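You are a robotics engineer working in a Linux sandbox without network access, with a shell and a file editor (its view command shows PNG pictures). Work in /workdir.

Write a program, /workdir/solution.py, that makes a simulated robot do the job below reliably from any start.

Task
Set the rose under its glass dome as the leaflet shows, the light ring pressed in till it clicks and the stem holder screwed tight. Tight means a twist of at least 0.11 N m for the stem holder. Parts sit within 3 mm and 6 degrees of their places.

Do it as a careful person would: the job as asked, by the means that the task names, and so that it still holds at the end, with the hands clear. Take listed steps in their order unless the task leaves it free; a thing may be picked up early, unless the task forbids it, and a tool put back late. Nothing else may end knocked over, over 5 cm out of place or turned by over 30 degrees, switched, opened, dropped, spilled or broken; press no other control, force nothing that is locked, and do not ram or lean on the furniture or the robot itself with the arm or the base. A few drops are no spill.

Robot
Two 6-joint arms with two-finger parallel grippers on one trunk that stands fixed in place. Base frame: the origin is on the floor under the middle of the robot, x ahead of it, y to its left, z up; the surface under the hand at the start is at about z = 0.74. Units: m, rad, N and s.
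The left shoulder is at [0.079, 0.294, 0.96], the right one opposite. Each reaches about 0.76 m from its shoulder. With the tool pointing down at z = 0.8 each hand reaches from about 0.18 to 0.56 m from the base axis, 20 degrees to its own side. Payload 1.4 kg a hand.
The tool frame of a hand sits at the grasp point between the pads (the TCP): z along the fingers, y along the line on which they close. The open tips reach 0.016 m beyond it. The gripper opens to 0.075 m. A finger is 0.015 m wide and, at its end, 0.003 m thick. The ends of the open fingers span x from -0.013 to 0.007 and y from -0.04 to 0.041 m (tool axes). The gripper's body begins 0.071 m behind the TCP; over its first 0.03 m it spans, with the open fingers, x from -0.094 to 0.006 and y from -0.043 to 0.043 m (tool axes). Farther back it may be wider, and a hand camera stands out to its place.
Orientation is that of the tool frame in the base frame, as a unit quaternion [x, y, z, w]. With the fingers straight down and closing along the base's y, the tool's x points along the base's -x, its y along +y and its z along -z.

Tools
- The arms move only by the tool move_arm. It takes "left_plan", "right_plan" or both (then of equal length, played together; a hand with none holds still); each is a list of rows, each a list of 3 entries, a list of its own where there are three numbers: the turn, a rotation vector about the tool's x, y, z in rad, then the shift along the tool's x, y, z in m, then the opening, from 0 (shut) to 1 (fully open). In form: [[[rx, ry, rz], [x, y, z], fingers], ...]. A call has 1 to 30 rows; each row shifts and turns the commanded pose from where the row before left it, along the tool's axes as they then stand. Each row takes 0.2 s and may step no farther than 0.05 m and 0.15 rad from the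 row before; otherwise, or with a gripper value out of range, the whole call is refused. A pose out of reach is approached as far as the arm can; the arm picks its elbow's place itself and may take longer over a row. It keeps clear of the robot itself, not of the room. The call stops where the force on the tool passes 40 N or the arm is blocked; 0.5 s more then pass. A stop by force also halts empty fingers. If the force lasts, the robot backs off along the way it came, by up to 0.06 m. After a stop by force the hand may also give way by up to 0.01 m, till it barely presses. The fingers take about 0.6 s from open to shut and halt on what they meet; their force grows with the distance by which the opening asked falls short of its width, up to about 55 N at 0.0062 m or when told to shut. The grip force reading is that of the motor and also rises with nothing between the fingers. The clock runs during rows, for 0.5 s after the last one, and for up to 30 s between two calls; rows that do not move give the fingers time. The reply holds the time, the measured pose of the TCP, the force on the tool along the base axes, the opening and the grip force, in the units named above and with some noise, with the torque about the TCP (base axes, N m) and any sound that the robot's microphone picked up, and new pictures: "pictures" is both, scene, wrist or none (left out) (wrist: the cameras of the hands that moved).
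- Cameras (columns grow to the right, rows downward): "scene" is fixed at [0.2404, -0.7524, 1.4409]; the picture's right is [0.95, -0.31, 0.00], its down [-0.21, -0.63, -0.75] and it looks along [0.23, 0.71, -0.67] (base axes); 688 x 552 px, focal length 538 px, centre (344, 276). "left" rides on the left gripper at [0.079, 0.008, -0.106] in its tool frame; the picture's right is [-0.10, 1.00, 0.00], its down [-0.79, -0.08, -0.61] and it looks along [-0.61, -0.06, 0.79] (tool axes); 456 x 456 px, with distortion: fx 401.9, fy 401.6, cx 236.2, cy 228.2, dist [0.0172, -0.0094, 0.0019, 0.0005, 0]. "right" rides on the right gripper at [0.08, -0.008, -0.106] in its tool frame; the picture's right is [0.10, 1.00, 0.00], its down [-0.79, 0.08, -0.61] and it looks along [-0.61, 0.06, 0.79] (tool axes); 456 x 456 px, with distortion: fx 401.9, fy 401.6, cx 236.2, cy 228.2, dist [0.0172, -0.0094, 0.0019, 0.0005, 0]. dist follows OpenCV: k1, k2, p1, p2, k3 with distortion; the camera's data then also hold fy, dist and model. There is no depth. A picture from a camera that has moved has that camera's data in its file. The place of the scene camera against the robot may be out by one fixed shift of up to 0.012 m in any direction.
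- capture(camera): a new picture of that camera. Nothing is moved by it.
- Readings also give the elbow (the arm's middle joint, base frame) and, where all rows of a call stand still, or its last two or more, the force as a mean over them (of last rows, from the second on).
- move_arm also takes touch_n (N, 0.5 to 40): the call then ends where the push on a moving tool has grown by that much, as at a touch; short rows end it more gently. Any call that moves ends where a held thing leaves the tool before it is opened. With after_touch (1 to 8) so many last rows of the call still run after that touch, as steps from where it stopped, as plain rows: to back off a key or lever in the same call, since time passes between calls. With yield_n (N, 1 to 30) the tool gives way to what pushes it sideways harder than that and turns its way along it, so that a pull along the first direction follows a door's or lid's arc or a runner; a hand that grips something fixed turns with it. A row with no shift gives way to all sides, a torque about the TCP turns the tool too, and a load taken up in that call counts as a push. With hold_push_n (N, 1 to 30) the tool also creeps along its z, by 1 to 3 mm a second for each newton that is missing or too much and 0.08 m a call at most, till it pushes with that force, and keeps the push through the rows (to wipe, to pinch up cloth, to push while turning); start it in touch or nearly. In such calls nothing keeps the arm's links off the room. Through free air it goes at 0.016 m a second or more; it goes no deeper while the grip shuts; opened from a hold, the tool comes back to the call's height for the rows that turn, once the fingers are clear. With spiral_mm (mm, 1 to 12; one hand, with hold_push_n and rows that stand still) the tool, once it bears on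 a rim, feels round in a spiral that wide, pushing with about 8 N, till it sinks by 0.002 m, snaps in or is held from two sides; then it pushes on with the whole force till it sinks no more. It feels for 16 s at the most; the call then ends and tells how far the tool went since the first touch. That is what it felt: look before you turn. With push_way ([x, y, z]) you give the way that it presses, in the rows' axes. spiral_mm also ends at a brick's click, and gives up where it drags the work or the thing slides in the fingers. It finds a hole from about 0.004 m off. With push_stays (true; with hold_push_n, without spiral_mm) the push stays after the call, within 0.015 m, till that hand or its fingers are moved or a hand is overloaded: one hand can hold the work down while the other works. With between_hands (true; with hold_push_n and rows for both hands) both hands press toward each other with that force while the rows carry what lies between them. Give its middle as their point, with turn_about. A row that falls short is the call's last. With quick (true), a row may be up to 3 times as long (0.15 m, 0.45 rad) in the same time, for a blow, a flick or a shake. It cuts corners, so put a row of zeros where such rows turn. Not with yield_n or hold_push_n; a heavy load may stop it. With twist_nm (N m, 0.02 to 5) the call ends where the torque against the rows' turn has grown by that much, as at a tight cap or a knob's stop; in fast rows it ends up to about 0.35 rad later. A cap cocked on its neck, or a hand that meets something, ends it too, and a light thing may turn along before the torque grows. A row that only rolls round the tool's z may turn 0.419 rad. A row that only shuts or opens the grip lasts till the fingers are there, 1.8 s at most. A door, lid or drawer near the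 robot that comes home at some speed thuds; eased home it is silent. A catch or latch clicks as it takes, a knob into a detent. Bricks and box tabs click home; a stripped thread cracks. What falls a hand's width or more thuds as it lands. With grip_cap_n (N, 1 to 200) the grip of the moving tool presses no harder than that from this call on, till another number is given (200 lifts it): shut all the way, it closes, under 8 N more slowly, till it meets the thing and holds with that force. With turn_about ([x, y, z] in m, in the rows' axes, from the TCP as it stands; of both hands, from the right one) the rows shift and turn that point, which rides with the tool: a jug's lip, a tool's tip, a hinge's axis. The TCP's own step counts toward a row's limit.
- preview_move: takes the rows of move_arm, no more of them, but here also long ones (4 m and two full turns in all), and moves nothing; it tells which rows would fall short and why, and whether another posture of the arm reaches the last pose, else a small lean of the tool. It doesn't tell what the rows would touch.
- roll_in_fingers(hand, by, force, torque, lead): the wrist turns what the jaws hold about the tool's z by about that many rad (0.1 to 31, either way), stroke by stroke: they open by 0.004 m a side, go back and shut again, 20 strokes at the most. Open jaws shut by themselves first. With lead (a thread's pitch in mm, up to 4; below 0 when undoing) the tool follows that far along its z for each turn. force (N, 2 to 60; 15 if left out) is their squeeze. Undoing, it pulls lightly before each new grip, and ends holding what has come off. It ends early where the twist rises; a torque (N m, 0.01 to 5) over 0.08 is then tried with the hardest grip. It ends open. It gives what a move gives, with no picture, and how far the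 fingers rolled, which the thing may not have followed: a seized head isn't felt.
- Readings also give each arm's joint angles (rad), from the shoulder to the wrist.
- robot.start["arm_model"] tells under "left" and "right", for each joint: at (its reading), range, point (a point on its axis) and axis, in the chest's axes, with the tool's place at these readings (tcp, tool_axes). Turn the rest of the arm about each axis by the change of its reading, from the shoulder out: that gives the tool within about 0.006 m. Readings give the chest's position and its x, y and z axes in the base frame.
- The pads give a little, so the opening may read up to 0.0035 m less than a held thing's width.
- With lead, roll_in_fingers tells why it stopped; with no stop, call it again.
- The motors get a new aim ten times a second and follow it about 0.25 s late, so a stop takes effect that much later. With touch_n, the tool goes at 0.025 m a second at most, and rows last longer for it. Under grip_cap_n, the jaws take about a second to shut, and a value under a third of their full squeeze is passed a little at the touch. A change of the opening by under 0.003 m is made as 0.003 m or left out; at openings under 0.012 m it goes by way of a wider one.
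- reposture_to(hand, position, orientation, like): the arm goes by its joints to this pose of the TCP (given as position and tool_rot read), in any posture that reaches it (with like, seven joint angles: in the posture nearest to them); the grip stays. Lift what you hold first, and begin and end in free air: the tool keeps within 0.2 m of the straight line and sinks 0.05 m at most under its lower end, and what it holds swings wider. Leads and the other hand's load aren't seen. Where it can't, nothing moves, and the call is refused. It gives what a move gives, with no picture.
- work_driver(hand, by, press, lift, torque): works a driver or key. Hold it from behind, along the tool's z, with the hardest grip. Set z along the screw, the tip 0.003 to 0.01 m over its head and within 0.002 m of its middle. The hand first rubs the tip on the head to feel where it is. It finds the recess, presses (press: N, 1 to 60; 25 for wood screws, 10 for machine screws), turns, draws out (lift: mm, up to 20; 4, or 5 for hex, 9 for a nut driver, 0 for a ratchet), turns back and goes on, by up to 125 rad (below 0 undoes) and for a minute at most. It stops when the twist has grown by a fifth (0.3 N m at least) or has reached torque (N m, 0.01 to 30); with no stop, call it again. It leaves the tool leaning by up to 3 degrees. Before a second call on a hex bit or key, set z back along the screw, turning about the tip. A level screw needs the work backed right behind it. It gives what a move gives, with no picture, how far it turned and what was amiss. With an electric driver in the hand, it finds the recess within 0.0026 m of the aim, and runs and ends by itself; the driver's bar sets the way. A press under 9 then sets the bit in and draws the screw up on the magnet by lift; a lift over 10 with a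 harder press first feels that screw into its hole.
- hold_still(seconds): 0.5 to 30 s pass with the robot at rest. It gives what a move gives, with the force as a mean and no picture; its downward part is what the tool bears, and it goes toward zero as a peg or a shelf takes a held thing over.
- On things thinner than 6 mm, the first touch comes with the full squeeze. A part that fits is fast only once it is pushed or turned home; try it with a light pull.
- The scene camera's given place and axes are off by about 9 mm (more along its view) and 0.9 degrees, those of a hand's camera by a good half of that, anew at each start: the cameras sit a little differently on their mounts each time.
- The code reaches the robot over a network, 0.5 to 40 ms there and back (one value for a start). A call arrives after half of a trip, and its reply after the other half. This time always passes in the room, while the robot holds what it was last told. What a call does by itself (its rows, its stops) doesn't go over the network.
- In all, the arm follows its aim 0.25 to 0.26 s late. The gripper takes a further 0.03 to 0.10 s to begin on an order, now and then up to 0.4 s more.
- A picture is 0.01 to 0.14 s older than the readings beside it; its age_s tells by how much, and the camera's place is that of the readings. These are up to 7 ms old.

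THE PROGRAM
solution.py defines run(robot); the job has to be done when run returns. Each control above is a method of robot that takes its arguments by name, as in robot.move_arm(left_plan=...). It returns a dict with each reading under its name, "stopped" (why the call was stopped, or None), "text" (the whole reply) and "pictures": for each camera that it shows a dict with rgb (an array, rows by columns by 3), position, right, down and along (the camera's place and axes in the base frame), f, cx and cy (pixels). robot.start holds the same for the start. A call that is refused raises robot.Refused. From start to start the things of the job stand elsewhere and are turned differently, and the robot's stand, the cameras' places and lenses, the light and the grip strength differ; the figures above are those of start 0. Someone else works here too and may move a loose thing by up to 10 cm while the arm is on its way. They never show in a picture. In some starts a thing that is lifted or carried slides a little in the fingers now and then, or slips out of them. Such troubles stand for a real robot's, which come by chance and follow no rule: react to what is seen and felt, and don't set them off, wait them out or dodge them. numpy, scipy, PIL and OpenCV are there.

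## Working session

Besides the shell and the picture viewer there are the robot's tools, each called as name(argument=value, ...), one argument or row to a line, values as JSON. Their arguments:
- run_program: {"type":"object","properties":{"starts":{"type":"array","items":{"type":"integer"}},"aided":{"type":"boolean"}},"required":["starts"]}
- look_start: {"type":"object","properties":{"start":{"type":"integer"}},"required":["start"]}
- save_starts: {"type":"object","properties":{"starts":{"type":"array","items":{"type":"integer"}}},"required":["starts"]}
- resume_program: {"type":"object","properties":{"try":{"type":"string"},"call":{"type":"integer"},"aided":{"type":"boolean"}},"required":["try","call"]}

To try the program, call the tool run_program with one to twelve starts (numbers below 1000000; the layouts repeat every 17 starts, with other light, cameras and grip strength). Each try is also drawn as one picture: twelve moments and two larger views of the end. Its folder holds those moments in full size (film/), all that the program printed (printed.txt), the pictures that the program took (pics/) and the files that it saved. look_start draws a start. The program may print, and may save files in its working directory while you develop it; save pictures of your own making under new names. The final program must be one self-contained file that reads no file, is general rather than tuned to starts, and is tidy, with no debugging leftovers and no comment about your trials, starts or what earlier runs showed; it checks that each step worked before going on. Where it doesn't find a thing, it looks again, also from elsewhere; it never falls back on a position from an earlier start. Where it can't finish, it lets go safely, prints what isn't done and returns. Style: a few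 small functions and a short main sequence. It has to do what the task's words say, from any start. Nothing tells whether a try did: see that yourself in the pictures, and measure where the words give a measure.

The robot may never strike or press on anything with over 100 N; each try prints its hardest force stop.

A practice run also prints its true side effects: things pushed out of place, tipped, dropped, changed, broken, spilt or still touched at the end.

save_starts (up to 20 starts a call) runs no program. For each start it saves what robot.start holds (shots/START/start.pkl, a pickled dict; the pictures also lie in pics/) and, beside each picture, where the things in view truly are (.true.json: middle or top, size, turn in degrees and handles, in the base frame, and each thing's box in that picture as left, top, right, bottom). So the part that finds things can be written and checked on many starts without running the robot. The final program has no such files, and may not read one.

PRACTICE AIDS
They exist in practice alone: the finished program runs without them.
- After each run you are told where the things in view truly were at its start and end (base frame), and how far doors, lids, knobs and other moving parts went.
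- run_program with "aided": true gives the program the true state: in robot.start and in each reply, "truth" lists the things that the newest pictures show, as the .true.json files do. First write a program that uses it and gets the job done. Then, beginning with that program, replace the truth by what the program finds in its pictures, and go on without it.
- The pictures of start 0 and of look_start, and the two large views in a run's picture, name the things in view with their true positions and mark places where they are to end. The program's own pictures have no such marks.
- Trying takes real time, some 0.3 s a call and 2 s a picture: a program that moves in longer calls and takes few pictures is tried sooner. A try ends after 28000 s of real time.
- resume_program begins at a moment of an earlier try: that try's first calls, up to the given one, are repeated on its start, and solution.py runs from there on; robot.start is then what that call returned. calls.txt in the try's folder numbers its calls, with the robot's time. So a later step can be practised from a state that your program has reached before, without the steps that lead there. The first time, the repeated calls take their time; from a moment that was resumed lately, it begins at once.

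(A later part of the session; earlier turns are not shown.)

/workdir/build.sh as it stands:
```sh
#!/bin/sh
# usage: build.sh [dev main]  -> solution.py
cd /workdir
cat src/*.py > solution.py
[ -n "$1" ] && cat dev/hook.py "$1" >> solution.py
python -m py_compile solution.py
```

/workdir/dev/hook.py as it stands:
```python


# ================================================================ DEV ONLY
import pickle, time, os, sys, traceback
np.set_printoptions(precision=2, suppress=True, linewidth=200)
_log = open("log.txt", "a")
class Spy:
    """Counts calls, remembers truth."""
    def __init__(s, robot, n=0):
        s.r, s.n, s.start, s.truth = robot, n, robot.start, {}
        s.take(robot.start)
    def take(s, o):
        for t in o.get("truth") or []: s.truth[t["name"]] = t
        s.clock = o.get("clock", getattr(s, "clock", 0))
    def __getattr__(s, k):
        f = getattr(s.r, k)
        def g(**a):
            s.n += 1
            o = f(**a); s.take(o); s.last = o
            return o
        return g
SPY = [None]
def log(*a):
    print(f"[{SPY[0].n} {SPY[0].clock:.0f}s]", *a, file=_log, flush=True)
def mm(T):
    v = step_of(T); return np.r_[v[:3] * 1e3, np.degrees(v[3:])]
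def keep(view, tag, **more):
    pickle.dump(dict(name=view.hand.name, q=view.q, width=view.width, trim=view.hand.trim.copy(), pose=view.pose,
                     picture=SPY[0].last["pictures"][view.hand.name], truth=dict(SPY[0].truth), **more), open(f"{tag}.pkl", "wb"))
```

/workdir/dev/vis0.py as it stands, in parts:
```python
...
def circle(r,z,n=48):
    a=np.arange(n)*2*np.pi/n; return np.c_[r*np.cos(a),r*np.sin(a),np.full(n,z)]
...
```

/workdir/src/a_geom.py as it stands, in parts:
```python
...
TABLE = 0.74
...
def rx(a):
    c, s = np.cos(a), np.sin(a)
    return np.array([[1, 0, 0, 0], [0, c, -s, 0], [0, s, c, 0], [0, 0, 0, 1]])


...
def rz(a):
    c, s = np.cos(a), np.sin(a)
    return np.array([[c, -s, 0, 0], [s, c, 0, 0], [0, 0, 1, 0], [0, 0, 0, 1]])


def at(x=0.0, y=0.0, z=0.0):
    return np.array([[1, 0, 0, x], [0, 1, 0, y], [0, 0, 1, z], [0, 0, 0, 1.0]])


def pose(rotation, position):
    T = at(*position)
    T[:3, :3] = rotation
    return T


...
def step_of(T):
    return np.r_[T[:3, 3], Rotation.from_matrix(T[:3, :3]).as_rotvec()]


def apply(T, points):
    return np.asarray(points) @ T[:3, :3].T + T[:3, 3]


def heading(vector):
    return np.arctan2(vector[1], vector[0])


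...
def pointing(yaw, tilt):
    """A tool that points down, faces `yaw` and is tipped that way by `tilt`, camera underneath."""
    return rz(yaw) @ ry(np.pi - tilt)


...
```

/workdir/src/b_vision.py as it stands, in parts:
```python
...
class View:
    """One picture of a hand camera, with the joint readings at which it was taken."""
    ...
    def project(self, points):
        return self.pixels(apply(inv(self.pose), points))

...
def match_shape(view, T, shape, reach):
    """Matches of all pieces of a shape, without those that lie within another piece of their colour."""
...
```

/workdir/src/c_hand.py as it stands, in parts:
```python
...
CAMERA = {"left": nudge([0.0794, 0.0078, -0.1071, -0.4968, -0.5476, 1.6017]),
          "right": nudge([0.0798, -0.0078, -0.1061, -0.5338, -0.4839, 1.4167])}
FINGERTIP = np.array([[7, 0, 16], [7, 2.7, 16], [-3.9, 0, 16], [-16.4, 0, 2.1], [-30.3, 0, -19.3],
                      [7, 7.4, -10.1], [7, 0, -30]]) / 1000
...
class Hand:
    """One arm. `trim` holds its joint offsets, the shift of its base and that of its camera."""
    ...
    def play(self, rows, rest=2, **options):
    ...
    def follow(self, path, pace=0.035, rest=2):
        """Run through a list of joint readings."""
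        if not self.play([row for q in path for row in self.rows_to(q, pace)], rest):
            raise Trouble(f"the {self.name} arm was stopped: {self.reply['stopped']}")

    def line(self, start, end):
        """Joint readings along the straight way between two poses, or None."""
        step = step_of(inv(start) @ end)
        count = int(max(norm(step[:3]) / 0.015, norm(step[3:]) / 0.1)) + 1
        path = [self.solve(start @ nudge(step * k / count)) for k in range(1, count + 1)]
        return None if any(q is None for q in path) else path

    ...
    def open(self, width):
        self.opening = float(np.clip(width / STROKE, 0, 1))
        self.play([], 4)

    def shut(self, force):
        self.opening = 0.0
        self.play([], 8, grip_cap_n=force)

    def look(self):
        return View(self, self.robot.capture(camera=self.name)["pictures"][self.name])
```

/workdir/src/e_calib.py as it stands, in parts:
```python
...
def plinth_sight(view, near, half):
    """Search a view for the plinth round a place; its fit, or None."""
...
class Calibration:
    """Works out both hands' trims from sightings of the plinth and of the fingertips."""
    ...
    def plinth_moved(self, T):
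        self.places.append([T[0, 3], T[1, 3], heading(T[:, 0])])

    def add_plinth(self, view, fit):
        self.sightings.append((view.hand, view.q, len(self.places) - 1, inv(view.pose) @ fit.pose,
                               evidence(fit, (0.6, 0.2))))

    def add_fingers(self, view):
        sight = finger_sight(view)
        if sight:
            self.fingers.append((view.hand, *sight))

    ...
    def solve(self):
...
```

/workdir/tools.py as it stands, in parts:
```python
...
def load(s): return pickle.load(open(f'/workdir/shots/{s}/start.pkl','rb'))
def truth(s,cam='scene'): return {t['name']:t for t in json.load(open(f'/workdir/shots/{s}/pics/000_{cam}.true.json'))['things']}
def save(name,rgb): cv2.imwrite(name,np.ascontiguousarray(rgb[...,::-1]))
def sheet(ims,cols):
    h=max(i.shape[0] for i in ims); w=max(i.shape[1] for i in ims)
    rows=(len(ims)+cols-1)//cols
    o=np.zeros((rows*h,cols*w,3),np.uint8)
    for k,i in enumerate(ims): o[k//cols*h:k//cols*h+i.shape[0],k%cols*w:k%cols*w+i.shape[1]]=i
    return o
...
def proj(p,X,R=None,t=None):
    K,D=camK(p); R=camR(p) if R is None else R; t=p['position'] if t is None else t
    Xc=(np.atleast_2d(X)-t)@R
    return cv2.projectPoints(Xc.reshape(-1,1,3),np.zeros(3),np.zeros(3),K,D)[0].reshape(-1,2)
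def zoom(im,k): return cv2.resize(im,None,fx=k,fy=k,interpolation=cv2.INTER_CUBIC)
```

run_program(
  starts=[6],
  aided=true,
)

```text
start 6: the program ran to its end; ended at 164 s after 112 calls; force stops 1, the hardest at 45 N; side effects: none; picture: runs/005_start6/film.png
truly, at the start (base frame, m): marble plinth middle [0.39, 0.2, 0.767], turned -16.0 degrees; moss cushion middle [0.53, 0.358, 0.752], turned -129.0 degrees; leaf sprig middle [0.555, 0.268, 0.747], turned -159.0 degrees; rose head middle [0.603, 0.064, 0.761], turned 39.0 degrees; glass dome middle [0.585, -0.171, 0.822], turned 98.0 degrees; name plate middle [0.37, -0.165, 0.765], turned -69.0 degrees; light ring middle [0.604, 0.172, 0.746], turned 49.0 degrees; stem holder middle [0.414, 0.377, 0.751], turned -8.0 degrees; copper boiler middle [0.39, -0.395, 0.786], turned -90.0 degrees; stove sleeve middle [0.37, -0.515, 0.762], turned -90.0 degrees; petal column middle [0.5, -0.45, 0.768], turned -90.0 degrees; onion head middle [0.505, -0.35, 0.77], turned -90.0 degrees; plate block middle [0.37, -0.165, 0.75], turned -69.0 degrees; slate base middle [0.495, -0.645, 0.754], turned -90.0 degrees
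truly, at the end (base frame, m): marble plinth middle [0.393, 0.08, 0.767], turned -67.0 degrees; rose head middle [0.603, 0.064, 0.761], turned 39.0 degrees; glass dome middle [0.585, -0.171, 0.822], turned 98.0 degrees; light ring middle [0.604, 0.172, 0.746], turned 49.0 degrees; stem holder middle [0.414, 0.377, 0.751], turned -8.0 degrees; rose block middle [0.4, -0.045, 0.755], turned -90.0 degrees; copper boiler middle [0.39, -0.395, 0.786], turned -90.0 degrees; stove sleeve middle [0.37, -0.515, 0.762], turned -90.0 degrees; petal column middle [0.5, -0.45, 0.768], turned -90.0 degrees; onion head middle [0.505, -0.35, 0.77], turned -90.0 degrees
```

```bash
cd /workdir && cat runs/005_start6/log.txt; ls runs/005_start6; tail -3 runs/005_start6/calls.txt | cut -c1-300
```

```text
[3 5s] 0 0.8135198135198135
[5 8s] 1 0.88
[7 14s] 2 0.8070953436807096
[7 14s] unreachable [0.41 0.2  0.88]
[9 19s] 4 0.774818401937046
[11 23s] 5 0.6711711711711712
[13 29s] 6 0.6987951807228916
[15 35s] 7 0.7701375245579568
[15 35s] [ 0.02 -0.52  1.11  3.63 -0.76 -0.78] [20.72 -2.53  2.03  0.82  1.36  0.74] [[0.3883457264753026, 0.1958206103382686, -0.2727566441038774]]
[20 42s] slide (0, 0, 0) 4 [-0.   -0.25  0.38  0.07 -0.03  0.06]
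[26 48s] slide (0, 0, -0.03) 6 [ 0.15 -0.27 -0.32  0.07 -0.01  0.06]
[28 51s] slide (0.002, 0, -0.03) 2 [ 0.1   0.18 -0.02  0.06 -0.01 -0.06]
[31 54s] slide (0.002, 0.001, -0.03) 3 [-0.19 -0.04  0.12 -0.08 -0.1   0.06]
[37 59s] slide (0, 0, -0.03) 6 [-0.52 -0.47 -0.08  0.04 -0.12 -0.17]
[43 65s] slide (0, 0, -0.031) 6 [-0.54  0.45 -0.82 -0.07 -0.21  0.06]
[49 71s] slide (-0.02, 0.02, -0.01) 6 [-0.7   1.36 -0.4  -0.13 -0.21 -0.05]
[55 78s] slide (0, 0, 0) 6 [-0.02  0.1  -0.22 -0.27  0.02  0.07]
[74 114s] touch clock: 114.3
left_position: [0.3061, 0.3268, 0.7562]
left_tool_rot: [-0.009, 0.999, 0.011, 0.04]
left_contact_force: [-1.7, -0.5, 1.7]
left_wrist_torque: [0.01, -0.04, 0.01]
left_gripper_width: 0.0
left_gripper_force: 0.0
left_joint angles: [-0.086, 0.401, 0.0, 2.351, 0.307, 1.585, -0.068]
left_elbow: [0.1831, 0.3109, 1.203]
right_position: [0.1819, -0.3849, 1.006]
right_tool_rot: [0.292, 0.957, -0.004, 0.001]
right_contact_force: [-0.3, -0.5, 0.2]
right_wrist_torque: [0.05, 0.04, -0.02]
right_gripper_width: 0.0749
right_gripper_force: 0.0
right_joint angles: [-0.599, -0.3, 0.0, 1.976, 1.463, 1.578, -0.007]
right_elbow: [0.0122, -0.267, 1.2119]
left joints allow a turn about the tool's z of: [2.094, -2.269]
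chest position: [0.0001, 0.0002, 0.96]
chest axes: [[1.0, 0.0, 0.0], [0.0, 1.0, 0.0], [0.0, 0.0, 1.0]]
stopped in row 7 (left hand): the force on the tool changed by as much as was asked; the commanded pose now lies on the row's line, as far along as the tool got
[74 114s] [302.22 320.6  759.52] [-1.7 -0.5  1.7]
[75 116s] still [302.58 320.33 759.64] [ 2.1 -0.1  4.7]
[76 117s] still [302.58 320.33 759.64] [1.7 0.6 2.8]
[77 118s] push [302.32 320.43 758.84] [-0.9 -0.3  9.5] None
[78 120s] push [302.09 320.62 757.78] [ 1.6 -0.1 22.6] None
[79 121s] push [299.89 320.17 756.85] [ 0.9  0.1 29.5] None
[80 122s] push [298.38 320.17 755.54] [ 1.6 -0.2 31. ] None
[81 124s] push [297.57 320.33 754.13] [ 1.1  0.2 36.3] None
[82 124s] push [301.71 320.54 758.05] [ 3.3  0.1 20.3] stopped in row 2 (left hand): the force on the tool passed its limit at 45 N (the readings are from after the stop); the commanded pose is now the measured one
[83 126s] back [296.83 319.4  770.3 ] [ 0.6 -0.1 -2.1]
[84 127s] back [293.56 318.74 808.9 ] [ 0.   0.3 -1.3]
[95 142s] grip 0.0054 49.9 [ 0.  -0.7 -0.4]
[97 144s] lift [391.63 195.53 792.08] [ 2.3 -1.2 -5.9] 0.0054
[98 145s] lift [392.76 194.68 795.32] [  0.5  -0.3 -10.6] 0.0054
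[99 147s] lift [393.67 194.57 800.69] [ -0.1   0.2 -11.1] 0.0054
[100 148s] lift [393.9  194.83 806.05] [ -0.5  -0.1 -10.6] 0.0054
[103 153s] moved [391.5   71.25 809.36] [-1.3  1.5 -9. ] 0.0054
[104 156s] down [391.81  72.34 790.75] [ 0.8 -1.4  1.8]
calls.txt
film
film.png
holder4.pkl
leaflet0.pkl
leaflet1.pkl
leaflet2.pkl
log.txt
pics
printed.txt
solution.py
stud0.pkl
stud1.pkl
stud2.pkl
stud3.pkl
stud4.pkl
110 163.3 s move_arm
111 164.2 s move_arm
112 164.2 s capture
```

```bash
cd /workdir
python - <<'E'
from tools import *
ims=[]
for t in ['leaflet0','leaflet1','leaflet2']:
    o=pickle.load(open(f'runs/005_start6/{t}.pkl','rb'))
    ims.append(o['picture']['rgb'][::-1,::-1])
save('tmp/a.png',sheet(ims,3))
E
```

```text
(no output)
```

View /workdir/tmp/a.png

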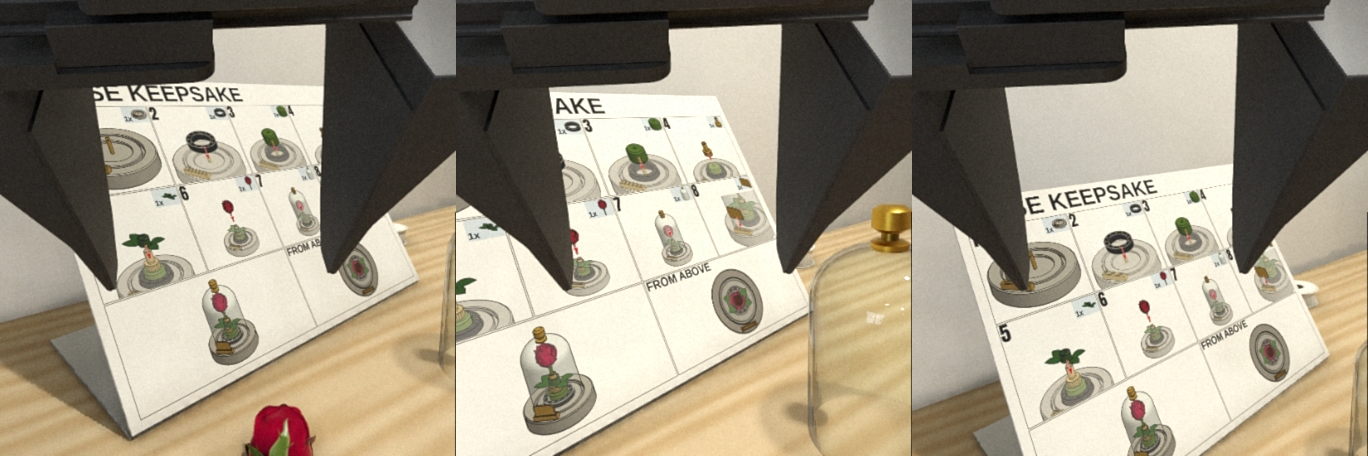

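```bash
cd /workdir && python - <<'E'
from tools import *
o=[pickle.load(open(f'runs/005_start6/leaflet{k}.pkl','rb')) for k in range(3)]
im=[x['picture']['rgb'][::-1,::-1] for x in o]
s0=pickle.load(open('runs/003_start6/s0.pkl','rb'))['pictures']['left']['rgb'][::-1,::-1]
ims=[zoom(im[2][310:410,90:190],4),zoom(im[1][325:440,40:140],3.5),zoom(im[1][255:345,235:325],4.4),zoom(s0[160:290,150:280],3)]
save('tmp/a.png',sheet(ims,4))
exec(''.join(open(f).read() for f in sorted(__import__('glob').glob('/workdir/src/[a-e]_*.py'))))
def tri(obs):
    A=np.zeros((3,3)); b=np.zeros(3)
    for k,(u,v) in obs:
        p=o[k]['picture']; T=o[k]['pose']; d=T[:3,:3]@np.array([(455-u-p['cx'])/p['f'],(455-v-p['cy'])/p['f'],1]); d/=norm(d)
        M=np.eye(3)-np.outer(d,d); A+=M; b+=M@T[:3,3]
    return np.linalg.solve(A,b)
print('above',tri([(0,(358,268)),(1,(737-456,300)),(2,(1270-912,349))]))
print('final',tri([(0,(230,322)),(1,(550-456,385)),(2,(1137-912,428))]))
print('step5',tri([(0,(145,241)),(2,(1045-912,335))]))
print('step3',tri([(0,(273,137)),(1,(638-456,152)),(2,(1184-912,228))]))
print([x['pose'][:3,3] for x in o])
E
```

```text
above [ 0.7524 -0.2005  0.784 ]
final [0.728  0.0065 0.7854]
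step5 [0.8422 0.0406 0.8462]
step3 [ 0.8236 -0.131   0.9417]
[array([0.4487, 0.1783, 0.9523]), array([0.4507, 0.0682, 0.9527]), array([0.4524, 0.177 , 1.05  ])]
```

View /workdir/tmp/a.png

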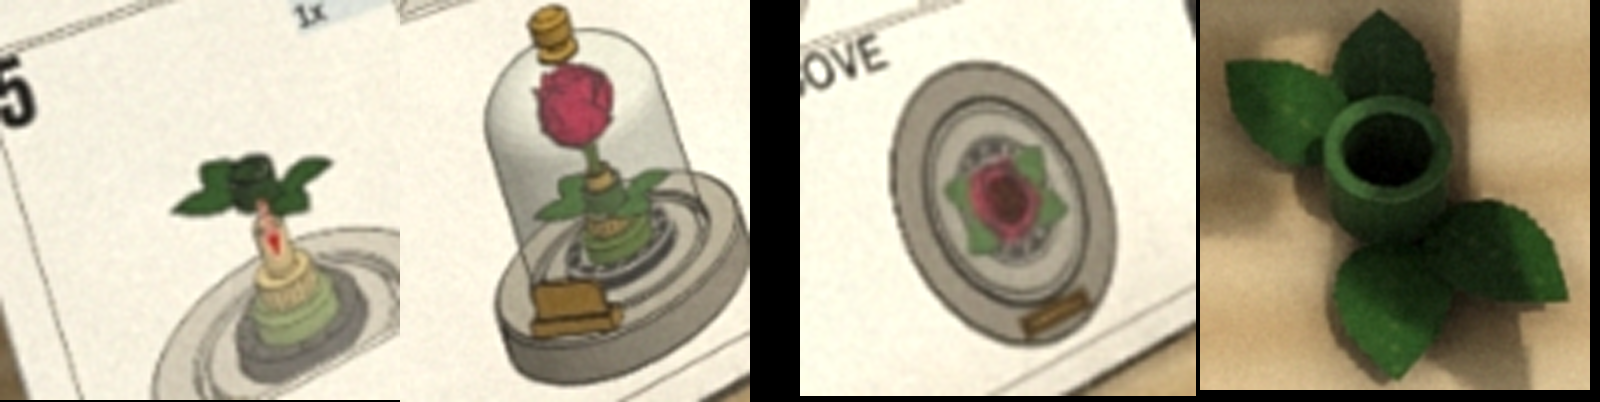

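```bash
cd /workdir
cat > tmp/maps.py <<'E'
import sys; sys.path.insert(0,'/workdir')
from tools import *
ims=[]
k=420
def px(x,y): return (int((0.55-y)*k*.9),int((0.85-x)*k*.9))
for s in range(17):
    T={}
    for c in ('left','right','scene'): T.update(truth(s,c))
    p=load(s)['pictures']['scene']
    H,W=int(.7*k*.9),int(1.0*k*.9)
    g=np.stack(np.meshgrid(np.arange(W),np.arange(H)),-1).reshape(-1,2)/(k*.9)
    X=np.c_[.85-g[:,1],.55-g[:,0],np.full(len(g),.74)]
    uv=proj(p,X).reshape(H,W,2).astype(np.float32)
    im=cv2.remap(p['rgb'],uv[...,0],uv[...,1],cv2.INTER_LINEAR)//2+60
    im=np.ascontiguousarray(im)
    for sd in (1,-1):
        cv2.circle(im,px(.06,.3*sd),int(.48*k*.9),(0,255,255),1)
    cv2.circle(im,px(.06,-.3),int(.56*k*.9),(0,120,255),1)
    for n,t in T.items():
        c=t['centre']; sz=t['size']
        col={'marble plinth':(255,255,255),'glass dome':(0,0,255),'rose head':(255,0,0),'light ring':(0,0,0),'moss cushion':(0,160,0),'leaf sprig':(0,255,0),'stem holder':(255,255,0)}.get(n,(255,0,255))
        if n in('marble plinth','glass dome','light ring','moss cushion'): cv2.circle(im,px(*c[:2]),int(sz[0]/2*k*.9),col,2)
        else:
            if t['tilt']>45: sz=[sz[2],sz[1]]
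            a=np.radians(t['yaw']); R=np.array([[np.cos(a),-np.sin(a)],[np.sin(a),np.cos(a)]])
            P=np.array([[1,1],[1,-1],[-1,-1],[-1,1]])*sz[:2]/2@R.T+c[:2]
            cv2.polylines(im,[np.array([px(*q) for q in P])],True,col,2)
    cv2.putText(im,str(s),(5,20),0,.7,(255,255,255),2)
    ims.append(im)
save('tmp/a.png',sheet(ims,4))
E
python tmp/maps.py
```

```text
(no output)
```

View /workdir/tmp/a.png

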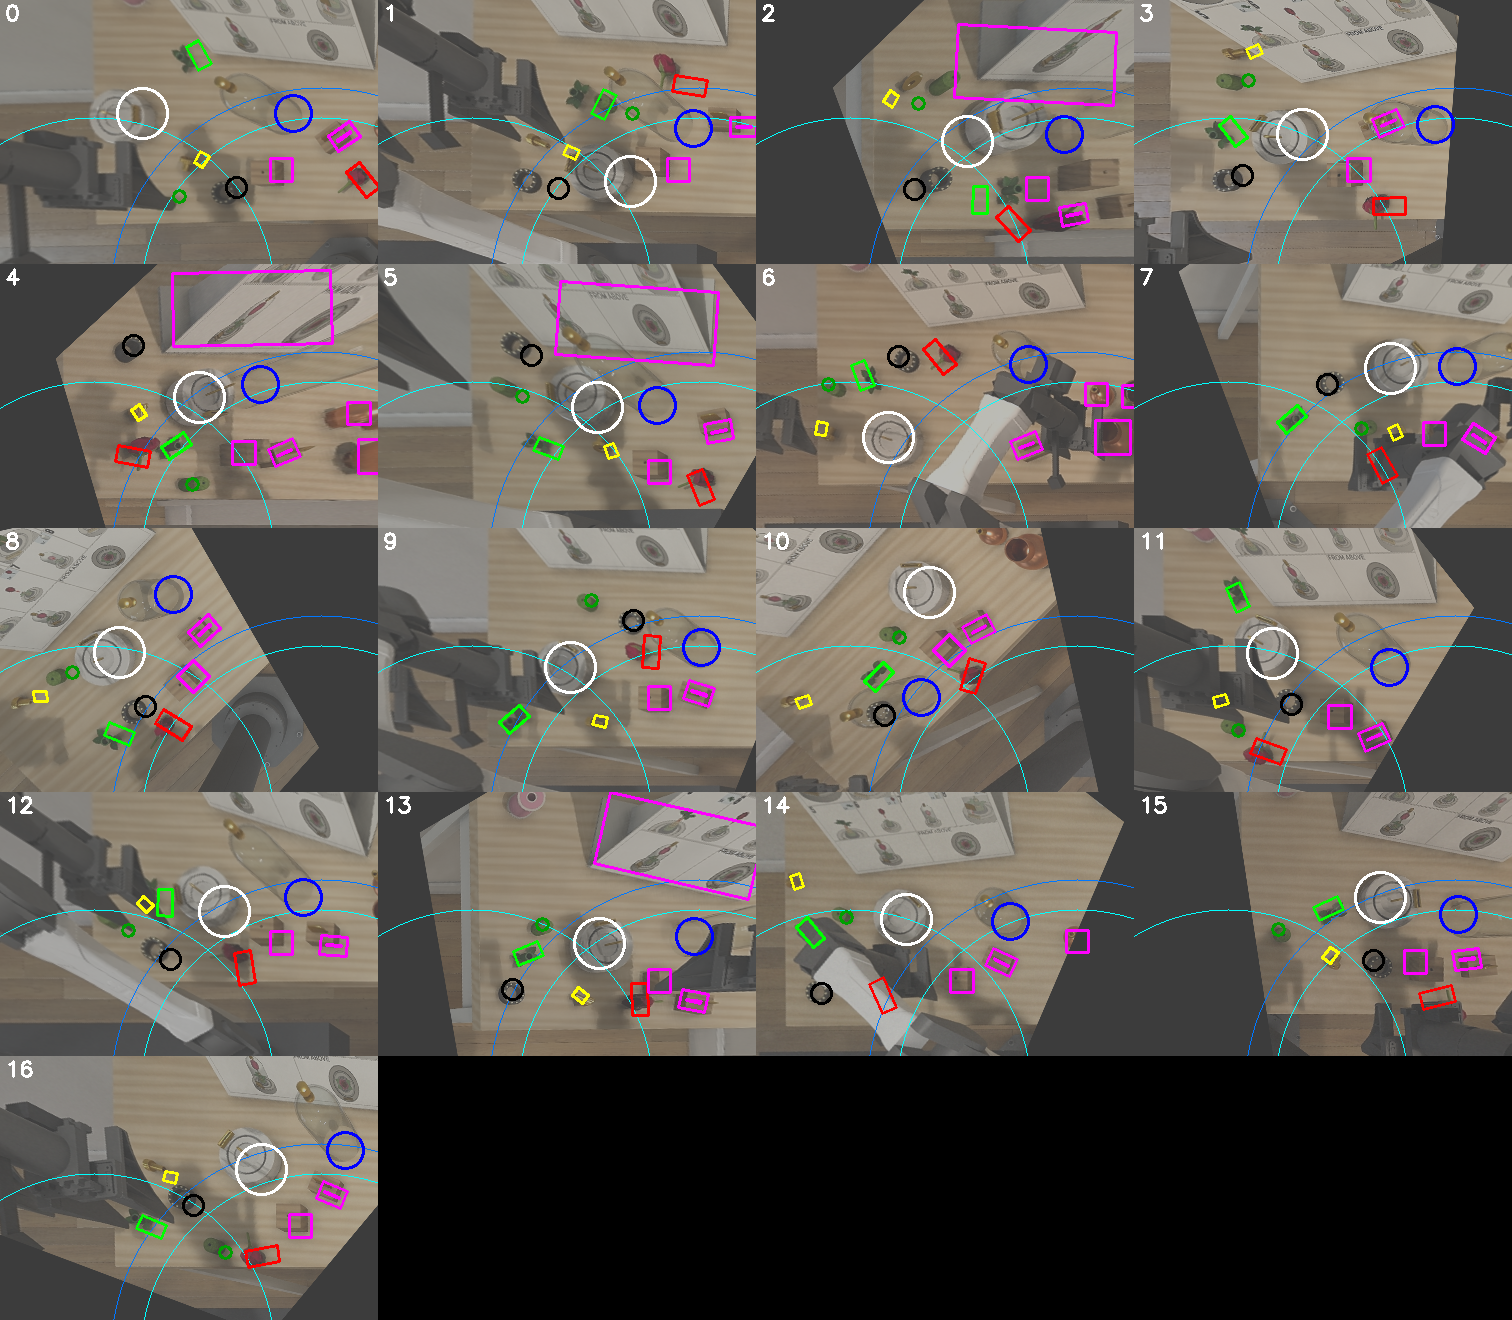

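```bash
cd /workdir
cat > dev/exp2.py <<'E'
def viewpoint(hand, target, yaw, tilt, distance, ahead=0.0, side=0.0):
    R = pointing(yaw, tilt) @ rx(side) @ CAMERA[hand.name]
    ray = R[:3, :3] @ np.array([0, ahead, 1.0]); ray /= norm(ray)
    return pose(R[:3, :3], target - ray * distance) @ inv(CAMERA[hand.name])
def go(h, T):
    q = h.solve(T)
    if q is None: log("unreachable", T[:3, 3]); return False
    h.follow([q]); return True
def station(h, turn, r, z, tilt, roll=0):
    return at(.06, .3 * h.side, z) @ rz(radians(turn) * h.side) @ at(r) @ pointing(radians(roll) * h.side, radians(tilt))
SURVEY = [(30, .30, .95, -5, 0), (-5, .30, .95, -5, 0), (-35, .32, .95, -5, 0), (-60, .36, .95, -5, 0),
          (-50, .43, .98, 15, 0), (-25, .43, .98, 15, 0), (0, .43, .98, 15, 0), (25, .43, .98, 15, 0),
          (5, .42, .94, 0, -80), (-50, .42, .94, 0, 80)]
def run(robot):
    robot = SPY[0] = Spy(robot); T = robot.truth
    L, R = Hand(robot, "left"), Hand(robot, "right"); cal = Calibration([L, R])
    park = lambda h: h.follow([np.array([.6 * h.side, -.3, .4, -.1, 0, 0])])
    park(R)
    for h in (L, R):
        for k, s in enumerate(SURVEY):
            if go(h, station(h, *s)): keep(h.look(), f"s{h.name[0]}{k}")
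        park(h)
    c = np.array(T["marble plinth"]["centre"])
    for k, (yaw, tilt, d, side) in enumerate([(0, 0, .3, 0), (0.9, -.3, .28, 0), (1.4, 0, .3, .2), (-0.3, -.4, .25, 0), (-1, .1, .32, -.2), (-1.7, -.3, .28, 0), (-.4, .3, .3, .3), (-.3, -.2, .22, -.3), (-.3, .5, .3, 0)]):
        if not go(L, viewpoint(L, c, yaw, tilt, d, -.15, side)): continue
        v = L.look(); f = plinth_sight(v, c, .15); keep(v, f"c{k}")
        if k < 3: cal.add_fingers(v)
        if f:
            if not cal.places: cal.plinth_moved(f.pose)
            cal.add_plinth(v, f)
    cal.solve(); log(np.degrees(L.trim[:6]), L.trim[6:12] * 1e3, cal.places)
    # friction
    rng = np.random.default_rng(0); rec = []
    for G in (at(.42, .1, .86) @ pointing(-.3, 0), at(.55, .2, .88) @ pointing(0, .6)):
        go(L, G); q0 = L.aim.copy()
        for k in range(45):
            L.follow([L.aim + radians(rng.normal(0, .25, 6)) * [.6, .6, .8, 1.4, 1.4, 1.4] - .1 * (L.aim - q0)], rest=1)
            rec.append((L.aim.copy(), L.q.copy(), L.reply["left_joint angles"], 0))
            if k % 5 == 0:
                L.play([], 3); rec.append((L.aim.copy(), L.q.copy(), L.reply["left_joint angles"], 1))
    pickle.dump(rec, open("friction.pkl", "wb"))
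    # close-ups
    for name in ["stem holder", "leaf sprig", "moss cushion", "light ring", "rose head"]:
        p = np.array(T[name]["centre"]); base = heading(p - (.06, .3, 0))
        for k, (dy, tilt, d) in enumerate([(0, .1, .21), (1.0, .2, .22), (-1.0, .2, .22), (0, .35, .24), (-1.7, 0, .21), (1.7, 0, .21), (0, -.4, .19)]):
            V = viewpoint(L, p, base + dy, tilt, d, -.1)
            if L.solve(V) is None or L.solve(at(z=.04) @ V) is None: continue
            go(L, at(z=.04) @ V); go(L, V); keep(L.look(), f"{name.split()[1]}{k}"); go(L, at(z=.04) @ V)
    # touches
    go(L, at(.4, .25, .9) @ pointing(0, 0)); L.shut(20); rec = []
    for x, y, yaw, tilt in [(.3, .32, 0, 0), (.3, .32, 1.3, 0), (.3, .32, -1.3, 0), (.49, .30, 0, 0), (.49, .30, 0, .5), (.49, .30, -1, .3), (.48, .08, -.4, 0), (.48, .08, -.4, .4), (.3, .08, -.7, 0), (.3, .08, -.7, -.4), (.66, .3, 0, .65)]:
        G = at(x, y, .768) @ pointing(yaw, tilt)
        if L.solve(at(z=.09) @ G) is None or L.solve(G) is None: log("skip", x, y); continue
        go(L, at(z=.09) @ G); L.follow(L.line(L.tool, G))
        for k in range(14):
            L.follow([L.solve(at(z=-.002 * (k + 1)) @ G, 0)], rest=2)
            tips = apply(L.tool, FINGERTIP)[:, 2].min()
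            rec.append(dict(x=x, y=y, yaw=yaw, tilt=tilt, k=k, q=L.q.copy(), aim=L.aim.copy(), f=L.force, mean=L.reply.get("left_mean force"), tip=tips))
            if L.force[2] > 11: break
        log("touch", x, y, yaw, tilt, [(round((r["tip"] - TABLE) * 1e3, 1), round(r["f"][2])) for r in rec[-6:]])
        L.follow(L.line(L.tool, at(z=.09) @ G))
    pickle.dump(rec, open("touch.pkl", "wb"))
    L.open(.075)
    for k, (target, yaw, tilt, d) in enumerate([((.752, -.2, .784), -.1, .35, .27), ((.752, -.2, .784), .3, .3, .27)]):
        R.follow([R.solve(at(.45, -.3, 1.0) @ pointing(0, .3))])
        if go(R, at(z=.035) @ viewpoint(R, np.array(target), yaw, tilt - .25, d + .03, -.1)): keep(R.look(), f"leaflet{k}")
E
sed -i 's/^    for k, (target, yaw, tilt, d) in enumerate.*/    for k, (target, yaw, tilt, d) in enumerate([]):/' dev/exp2.py
./build.sh dev/exp2.py
```

```text
(no output)
```

run_program(
  starts=[6],
  aided=true,
)

```text
start 6: the program ran to its end; ended at 609 s after 390 calls; force stops 0; side effects: none; picture: runs/006_start6/film.png
truly, at the start (base frame, m): marble plinth middle [0.39, 0.2, 0.767], turned -16.0 degrees; moss cushion middle [0.53, 0.358, 0.752], turned -129.0 degrees; leaf sprig middle [0.555, 0.268, 0.747], turned -159.0 degrees; rose head middle [0.603, 0.064, 0.761], turned 39.0 degrees; glass dome middle [0.585, -0.171, 0.822], turned 98.0 degrees; name plate middle [0.37, -0.165, 0.765], turned -69.0 degrees; light ring middle [0.604, 0.172, 0.746], turned 49.0 degrees; stem holder middle [0.414, 0.377, 0.751], turned -8.0 degrees; copper boiler middle [0.39, -0.395, 0.786], turned -90.0 degrees; stove sleeve middle [0.37, -0.515, 0.762], turned -90.0 degrees; petal column middle [0.5, -0.45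, 0.768], turned -90.0 degrees; onion head middle [0.505, -0.35, 0.77], turned -90.0 degrees; plate block middle [0.37, -0.165, 0.75], turned -69.0 degrees; slate base middle [0.495, -0.645, 0.754], turned -90.0 degrees
truly, at the end (base frame, m): marble plinth middle [0.39, 0.2, 0.767], turned -16.0 degrees; moss cushion middle [0.53, 0.358, 0.752], turned -129.0 degrees; leaf sprig middle [0.555, 0.268, 0.747], turned -159.0 degrees; rose head middle [0.603, 0.064, 0.761], turned 39.0 degrees; glass dome middle [0.585, -0.171, 0.822], turned 98.0 degrees; light ring middle [0.604, 0.172, 0.746], turned 49.0 degrees; stem holder middle [0.414, 0.377, 0.751], turned -8.0 degrees; ribbon reel middle [0.88, 0.305, 0.754], turned -90.0 degrees; copper boiler middle [0.39, -0.395, 0.786], turned -90.0 degrees; stove sleeve middle [0.37, -0.515, 0.762], turned -90.0 degrees; petal column middle [0.5, -0.45, 0.768], turned -90.0 degrees; onion head middle [0.505, -0.35, 0.77], turned -90.0 degrees; leaflet middle [0.813, -0.082, 0.873], turned -84.0 degrees; rose block middle [0.4, -0.045, 0.755], turned -90.0 degrees
```

```bash
cd /workdir; cat runs/006_start6/log.txt; ls runs/006_start6 | tr '\n' ' '; cat > tmp/fr.py <<'E'
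import pickle,numpy as np
import sys; sys.path.insert(0,'/workdir')
from tools import *
rec=pickle.load(open('/workdir/runs/006_start6/friction.pkl','rb'))
A=np.degrees([r[0] for r in rec]); Q=np.degrees([r[1] for r in rec]); J=np.degrees([r[2] for r in rec]); S=np.array([r[3] for r in rec])
J=np.c_[-J[:,0],J[:,1],J[:,3]-90,J[:,4]-90,J[:,5]-90,J[:,6]]
for j in (4,5):
    if np.corrcoef(J[:,j],Q[:,j])[0,1]<0: J[:,j]*=-1
print((Q-J).mean(0),(Q-J).std(0))
im=np.full((900,1400,3),255,np.uint8)
n=len(A)//2
for j in range(6):
    for half in range(2):
        a=A[half*n:(half+1)*n,j]; q=J[half*n:(half+1)*n,j]+(Q-J).mean(0)[j]; m=a.mean(); k=45 if j>2 else 90
        for y,c in ((a,(255,0,0)),(q,(0,0,255))):
            cv2.polylines(im,[np.c_[half*700+np.arange(n)*12.5+10,75+j*150-(y-m)*k].astype(np.int32)],False,c,1,cv2.LINE_AA)
save('/workdir/tmp/a.png',im)
print('creep',np.abs(np.diff(J,axis=0))[S[1:]==1].mean(0), 'max lag',np.percentile(A-J-(Q-J).mean(0),[2,98],axis=0))
E
python tmp/fr.py
```

```text
[51 87s] unreachable [0.4  0.2  0.89]
[62 116s] [ 0.02 -0.46  0.97  3.71 -0.77 -0.79] [20.47 -2.45  1.75  0.77  1.39  0.71] [[0.38838495131895173, 0.19597238835272024, -0.27353020398440697]]
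[271 416s] touch 0.3 0.32 0 0 [(np.float64(8.7), 1), (np.float64(6.7), 2), (np.float64(4.9), 1), (np.float64(3.1), 4), (np.float64(2.6), 10), (np.float64(2.0), 19)]
[280 431s] touch 0.3 0.32 1.3 0 [(np.float64(10.6), 1), (np.float64(8.4), 1), (np.float64(6.5), 0), (np.float64(4.8), 0), (np.float64(3.3), 8), (np.float64(2.9), 13)]
[289 449s] touch 0.3 0.32 -1.3 0 [(np.float64(10.8), 1), (np.float64(8.3), 0), (np.float64(7.2), 0), (np.float64(4.9), 1), (np.float64(3.1), 7), (np.float64(2.7), 15)]
[302 472s] touch 0.49 0.3 0 0 [(np.float64(4.3), 1), (np.float64(3.1), 2), (np.float64(1.9), 3), (np.float64(1.2), 8), (np.float64(0.8), 8), (np.float64(0.4), 12)]
[313 489s] touch 0.49 0.3 0 0.5 [(np.float64(6.8), 1), (np.float64(4.8), 0), (np.float64(2.9), 1), (np.float64(2.0), 7), (np.float64(1.5), 11), (np.float64(0.7), 17)]
[324 507s] touch 0.49 0.3 -1 0.3 [(np.float64(7.2), 1), (np.float64(5.6), 0), (np.float64(3.0), 0), (np.float64(2.0), 9), (np.float64(1.6), 10), (np.float64(1.1), 14)]
[338 530s] touch 0.48 0.08 -0.4 0 [(np.float64(3.7), 1), (np.float64(1.7), 1), (np.float64(1.0), 6), (np.float64(0.6), 6), (np.float64(0.2), 10), (np.float64(-0.3), 11)]
[350 549s] touch 0.48 0.08 -0.4 0.4 [(np.float64(6.2), 1), (np.float64(3.9), 1), (np.float64(2.2), 0), (np.float64(1.3), 6), (np.float64(0.4), 10), (np.float64(0.0), 12)]
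[361 565s] touch 0.3 0.08 -0.7 0 [(np.float64(8.3), 2), (np.float64(6.8), 1), (np.float64(4.5), 1), (np.float64(2.8), 0), (np.float64(2.2), 7), (np.float64(1.5), 11)]
[374 584s] touch 0.3 0.08 -0.7 -0.4 [(np.float64(5.3), 0), (np.float64(3.7), 1), (np.float64(2.9), 5), (np.float64(2.5), 7), (np.float64(2.3), 8), (np.float64(2.0), 15)]
[388 605s] touch 0.66 0.3 0 0.65 [(np.float64(3.1), 1), (np.float64(1.8), 4), (np.float64(1.5), 8), (np.float64(1.0), 9), (np.float64(0.2), 10), (np.float64(-0.7), 13)]
c0.pkl c1.pkl c2.pkl c4.pkl c5.pkl c6.pkl c7.pkl c8.pkl calls.txt cushion0.pkl cushion1.pkl cushion2.pkl cushion3.pkl cushion4.pkl cushion5.pkl film film.png friction.pkl head3.pkl holder0.pkl holder1.pkl holder2.pkl holder3.pkl holder4.pkl holder5.pkl holder6.pkl log.txt pics printed.txt ring1.pkl ring3.pkl sl0.pkl sl1.pkl sl2.pkl sl3.pkl sl4.pkl sl5.pkl sl6.pkl sl7.pkl sl8.pkl sl9.pkl solution.py sprig0.pkl sprig1.pkl sprig2.pkl sprig3.pkl sprig4.pkl sprig5.pkl sr0.pkl sr1.pkl sr2.pkl sr3.pkl sr4.pkl sr5.pkl sr6.pkl sr7.pkl sr8.pkl sr9.pkl touch.pkl [-0.0065 -0.0167  0.0222 -0.0166  0.0002 -0.004 ] [0.0411 0.0634 0.089  0.0802 0.0703 0.068 ]
creep [0.0064 0.0127 0.0286 0.0127 0.     0.    ] max lag [[-0.1047 -0.3351 -0.2756 -0.9357 -0.4862 -0.5903]
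 [ 0.2339  0.3326  0.4657  0.3649  0.5266  0.6351]]
```

View /workdir/tmp/a.png

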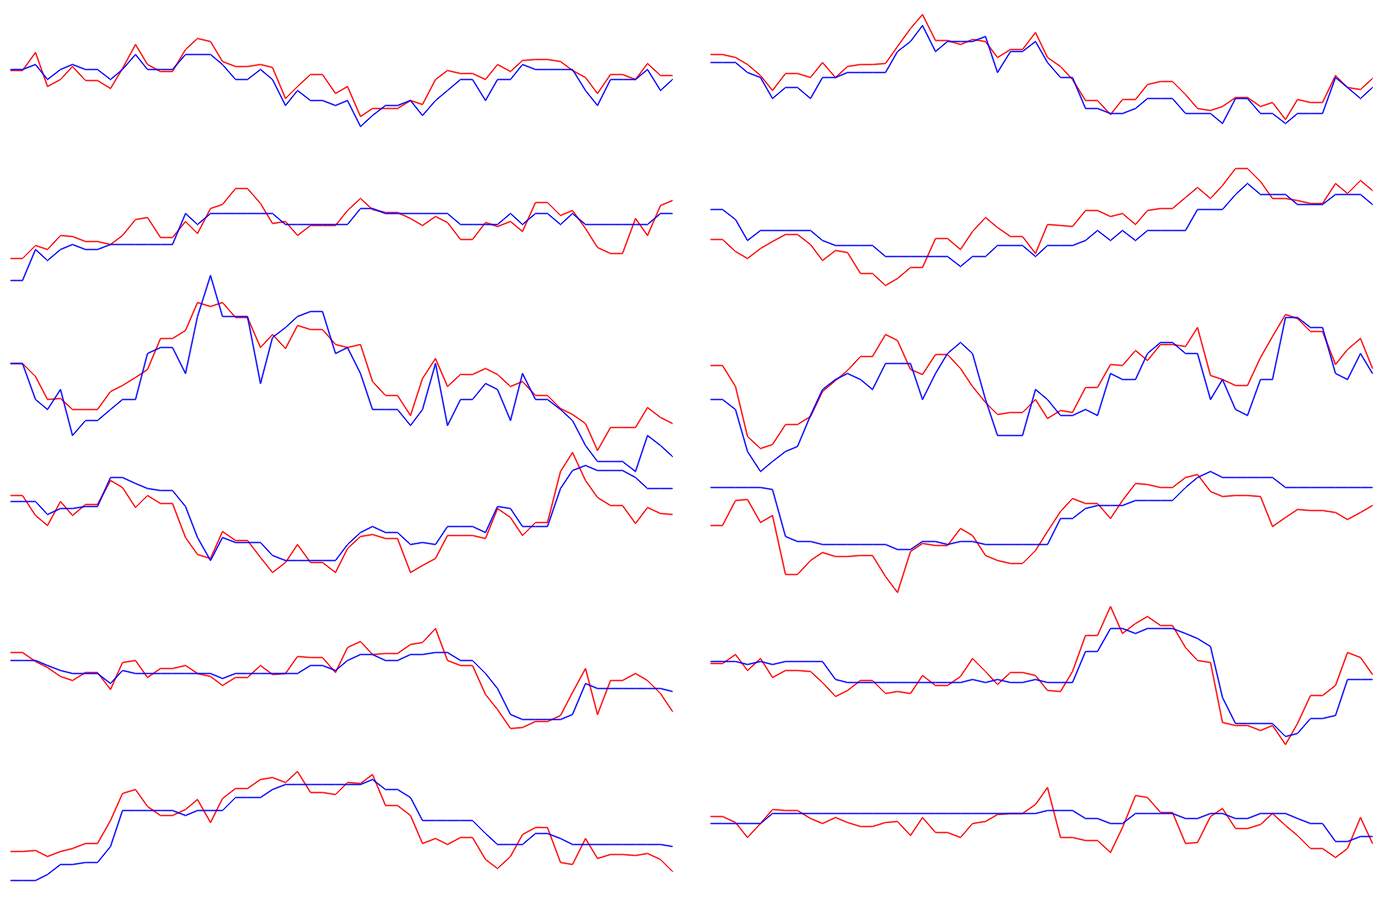

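```bash
cd /workdir
python - <<'E'
from tools import *
ims=[]
for h in 'lr':
  for k in range(10):
    o=pickle.load(open(f'runs/006_start6/s{h}{k}.pkl','rb'))
    ims.append(cv2.resize(o['picture']['rgb'][::-1,::-1],(285,285),interpolation=cv2.INTER_AREA))
save('tmp/a.png',sheet(ims,5))
E
```

```text
(no output)
```

View /workdir/tmp/a.png

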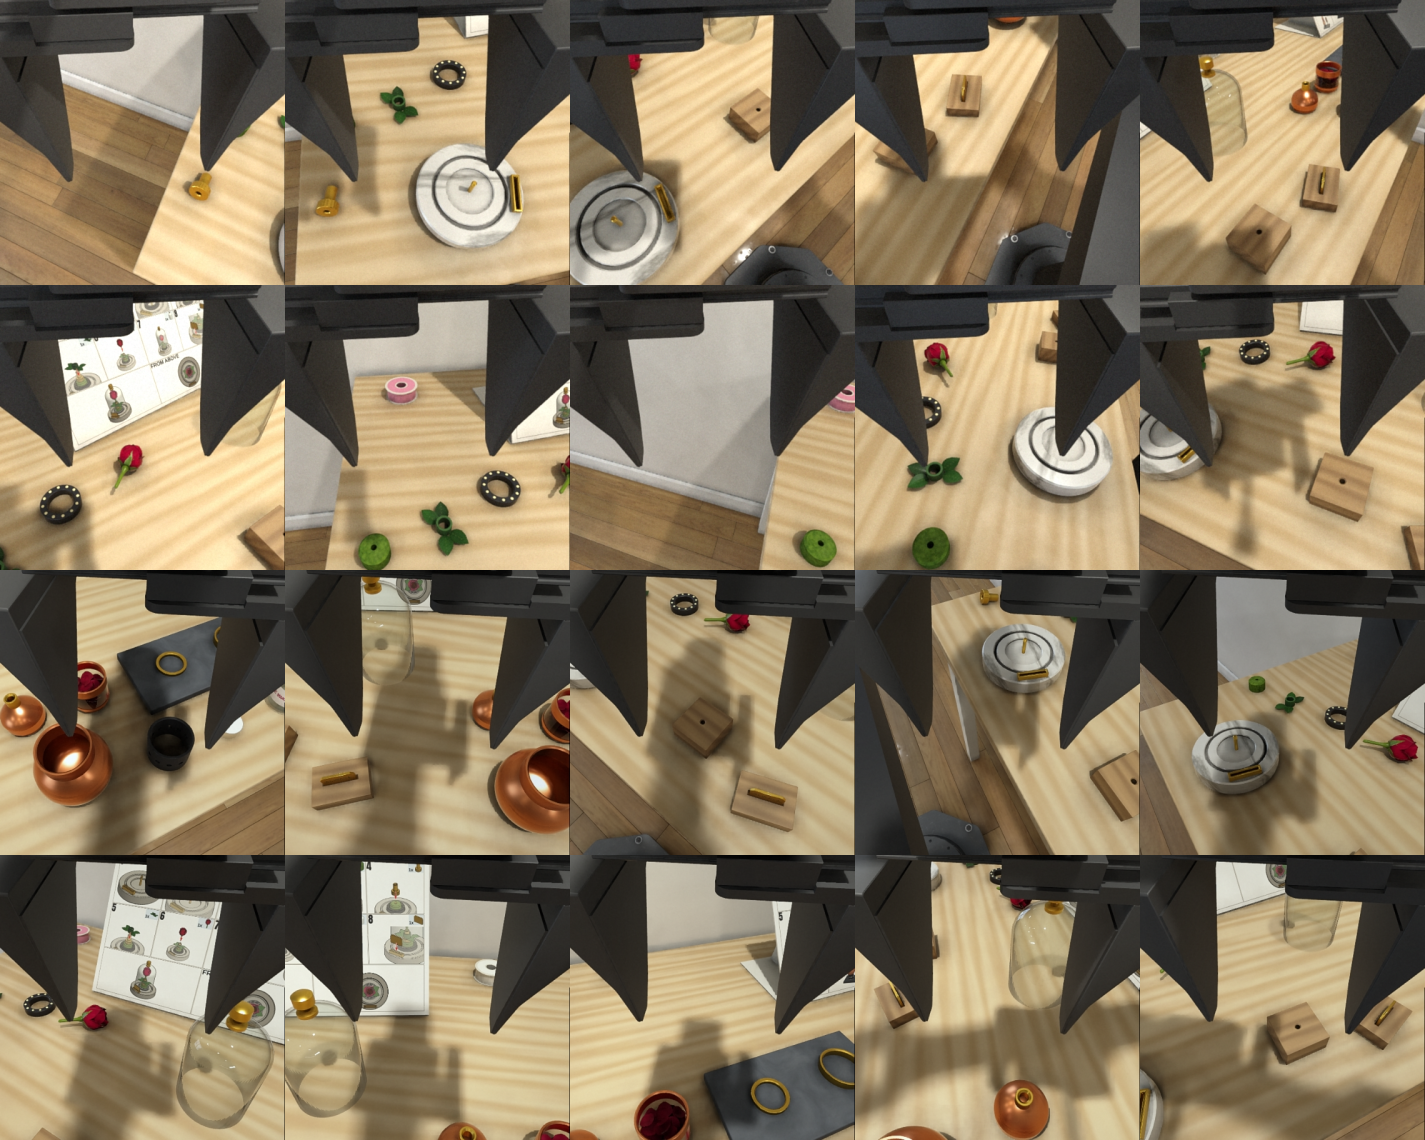

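```bash
cd /workdir && cat > dev/off.py <<'E'
"""Offline helpers: exec the sources, rebuild kept views."""
import sys,glob,pickle,time; sys.path.insert(0,'/workdir')
exec(''.join(open(f).read() for f in sorted(glob.glob('/workdir/src/*.py'))))
from tools import load,truth,save,sheet,zoom
np.set_printoptions(precision=2,suppress=True,linewidth=180)
class FakeRobot:
    def __init__(s,start=0): s.start=load(start%17)
def kept(path,hands=None,trim=True):
    o=pickle.load(open(path,'rb'))
    h=hands[o['name']] if hands else Hand(FakeRobot(),o['name'])
    h.q,h.width=o['q'],o['width']
    if trim: h.trim=o['trim'].copy()
    v=View(h,o['picture']); v.raw=o['picture']['rgb']; v.truth=o['truth']; v.o=o
    return v
def mm(T):
    v=step_of(T); return np.r_[v[:3]*1e3,np.degrees(v[3:])]
def crop(v,centre,half,k,draw=(),flip=True):
    """Zoomed crop round a world point; draw: list of (pixels, colour)."""
    c=np.round(v.project(np.array(centre,float))).astype(int) if len(centre)==3 else np.array(centre)
    M=np.array([[k,0,-(c[0]-half)*k],[0,k,-(c[1]-half)*k]],float)
    im=cv2.warpAffine(v.raw,M,(int(2*half*k),int(2*half*k)),flags=cv2.INTER_CUBIC)
    for uv,col in draw:
        for p in np.atleast_2d(uv)@M[:,:2].T+M[:,2]:
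            if np.abs(p).max()<5000: cv2.circle(im,(int(round(p[0])),int(round(p[1]))),1,col,-1 if k>3 else 0)
    return np.ascontiguousarray(im[::-1,::-1]) if flip else im
def overlay(v,T,shape,reach=3):
    pts,n,tg,ok=match_shape(v,T,shape,reach); uv=v.project(apply(T,pts))
    return [(uv[ok],(0,255,255)),(uv[~ok],(255,0,255))]
E
python - <<'E'
exec(open('/workdir/dev/off.py').read())
ims=[]
for n,full,ks,half in (('holder','stem holder',[0,1,4,5,6],50),('sprig','leaf sprig',[0,1,2,3,4],75)):
    for k in ks:
        v=kept(f'runs/006_start6/{n}{k}.pkl'); ims.append(crop(v,v.truth[full]['centre'],half,150/half))
for n,full,half in (('cushion0','moss cushion',55),('cushion3','moss cushion',55),('ring1','light ring',70),('ring3','light ring',70),('head3','rose head',75)):
    v=kept(f'runs/006_start6/{n}.pkl'); ims.append(crop(v,v.truth[full]['centre'],half,150/half))
save('tmp/a.png',sheet(ims,5))
E
```

```text
(no output)
```

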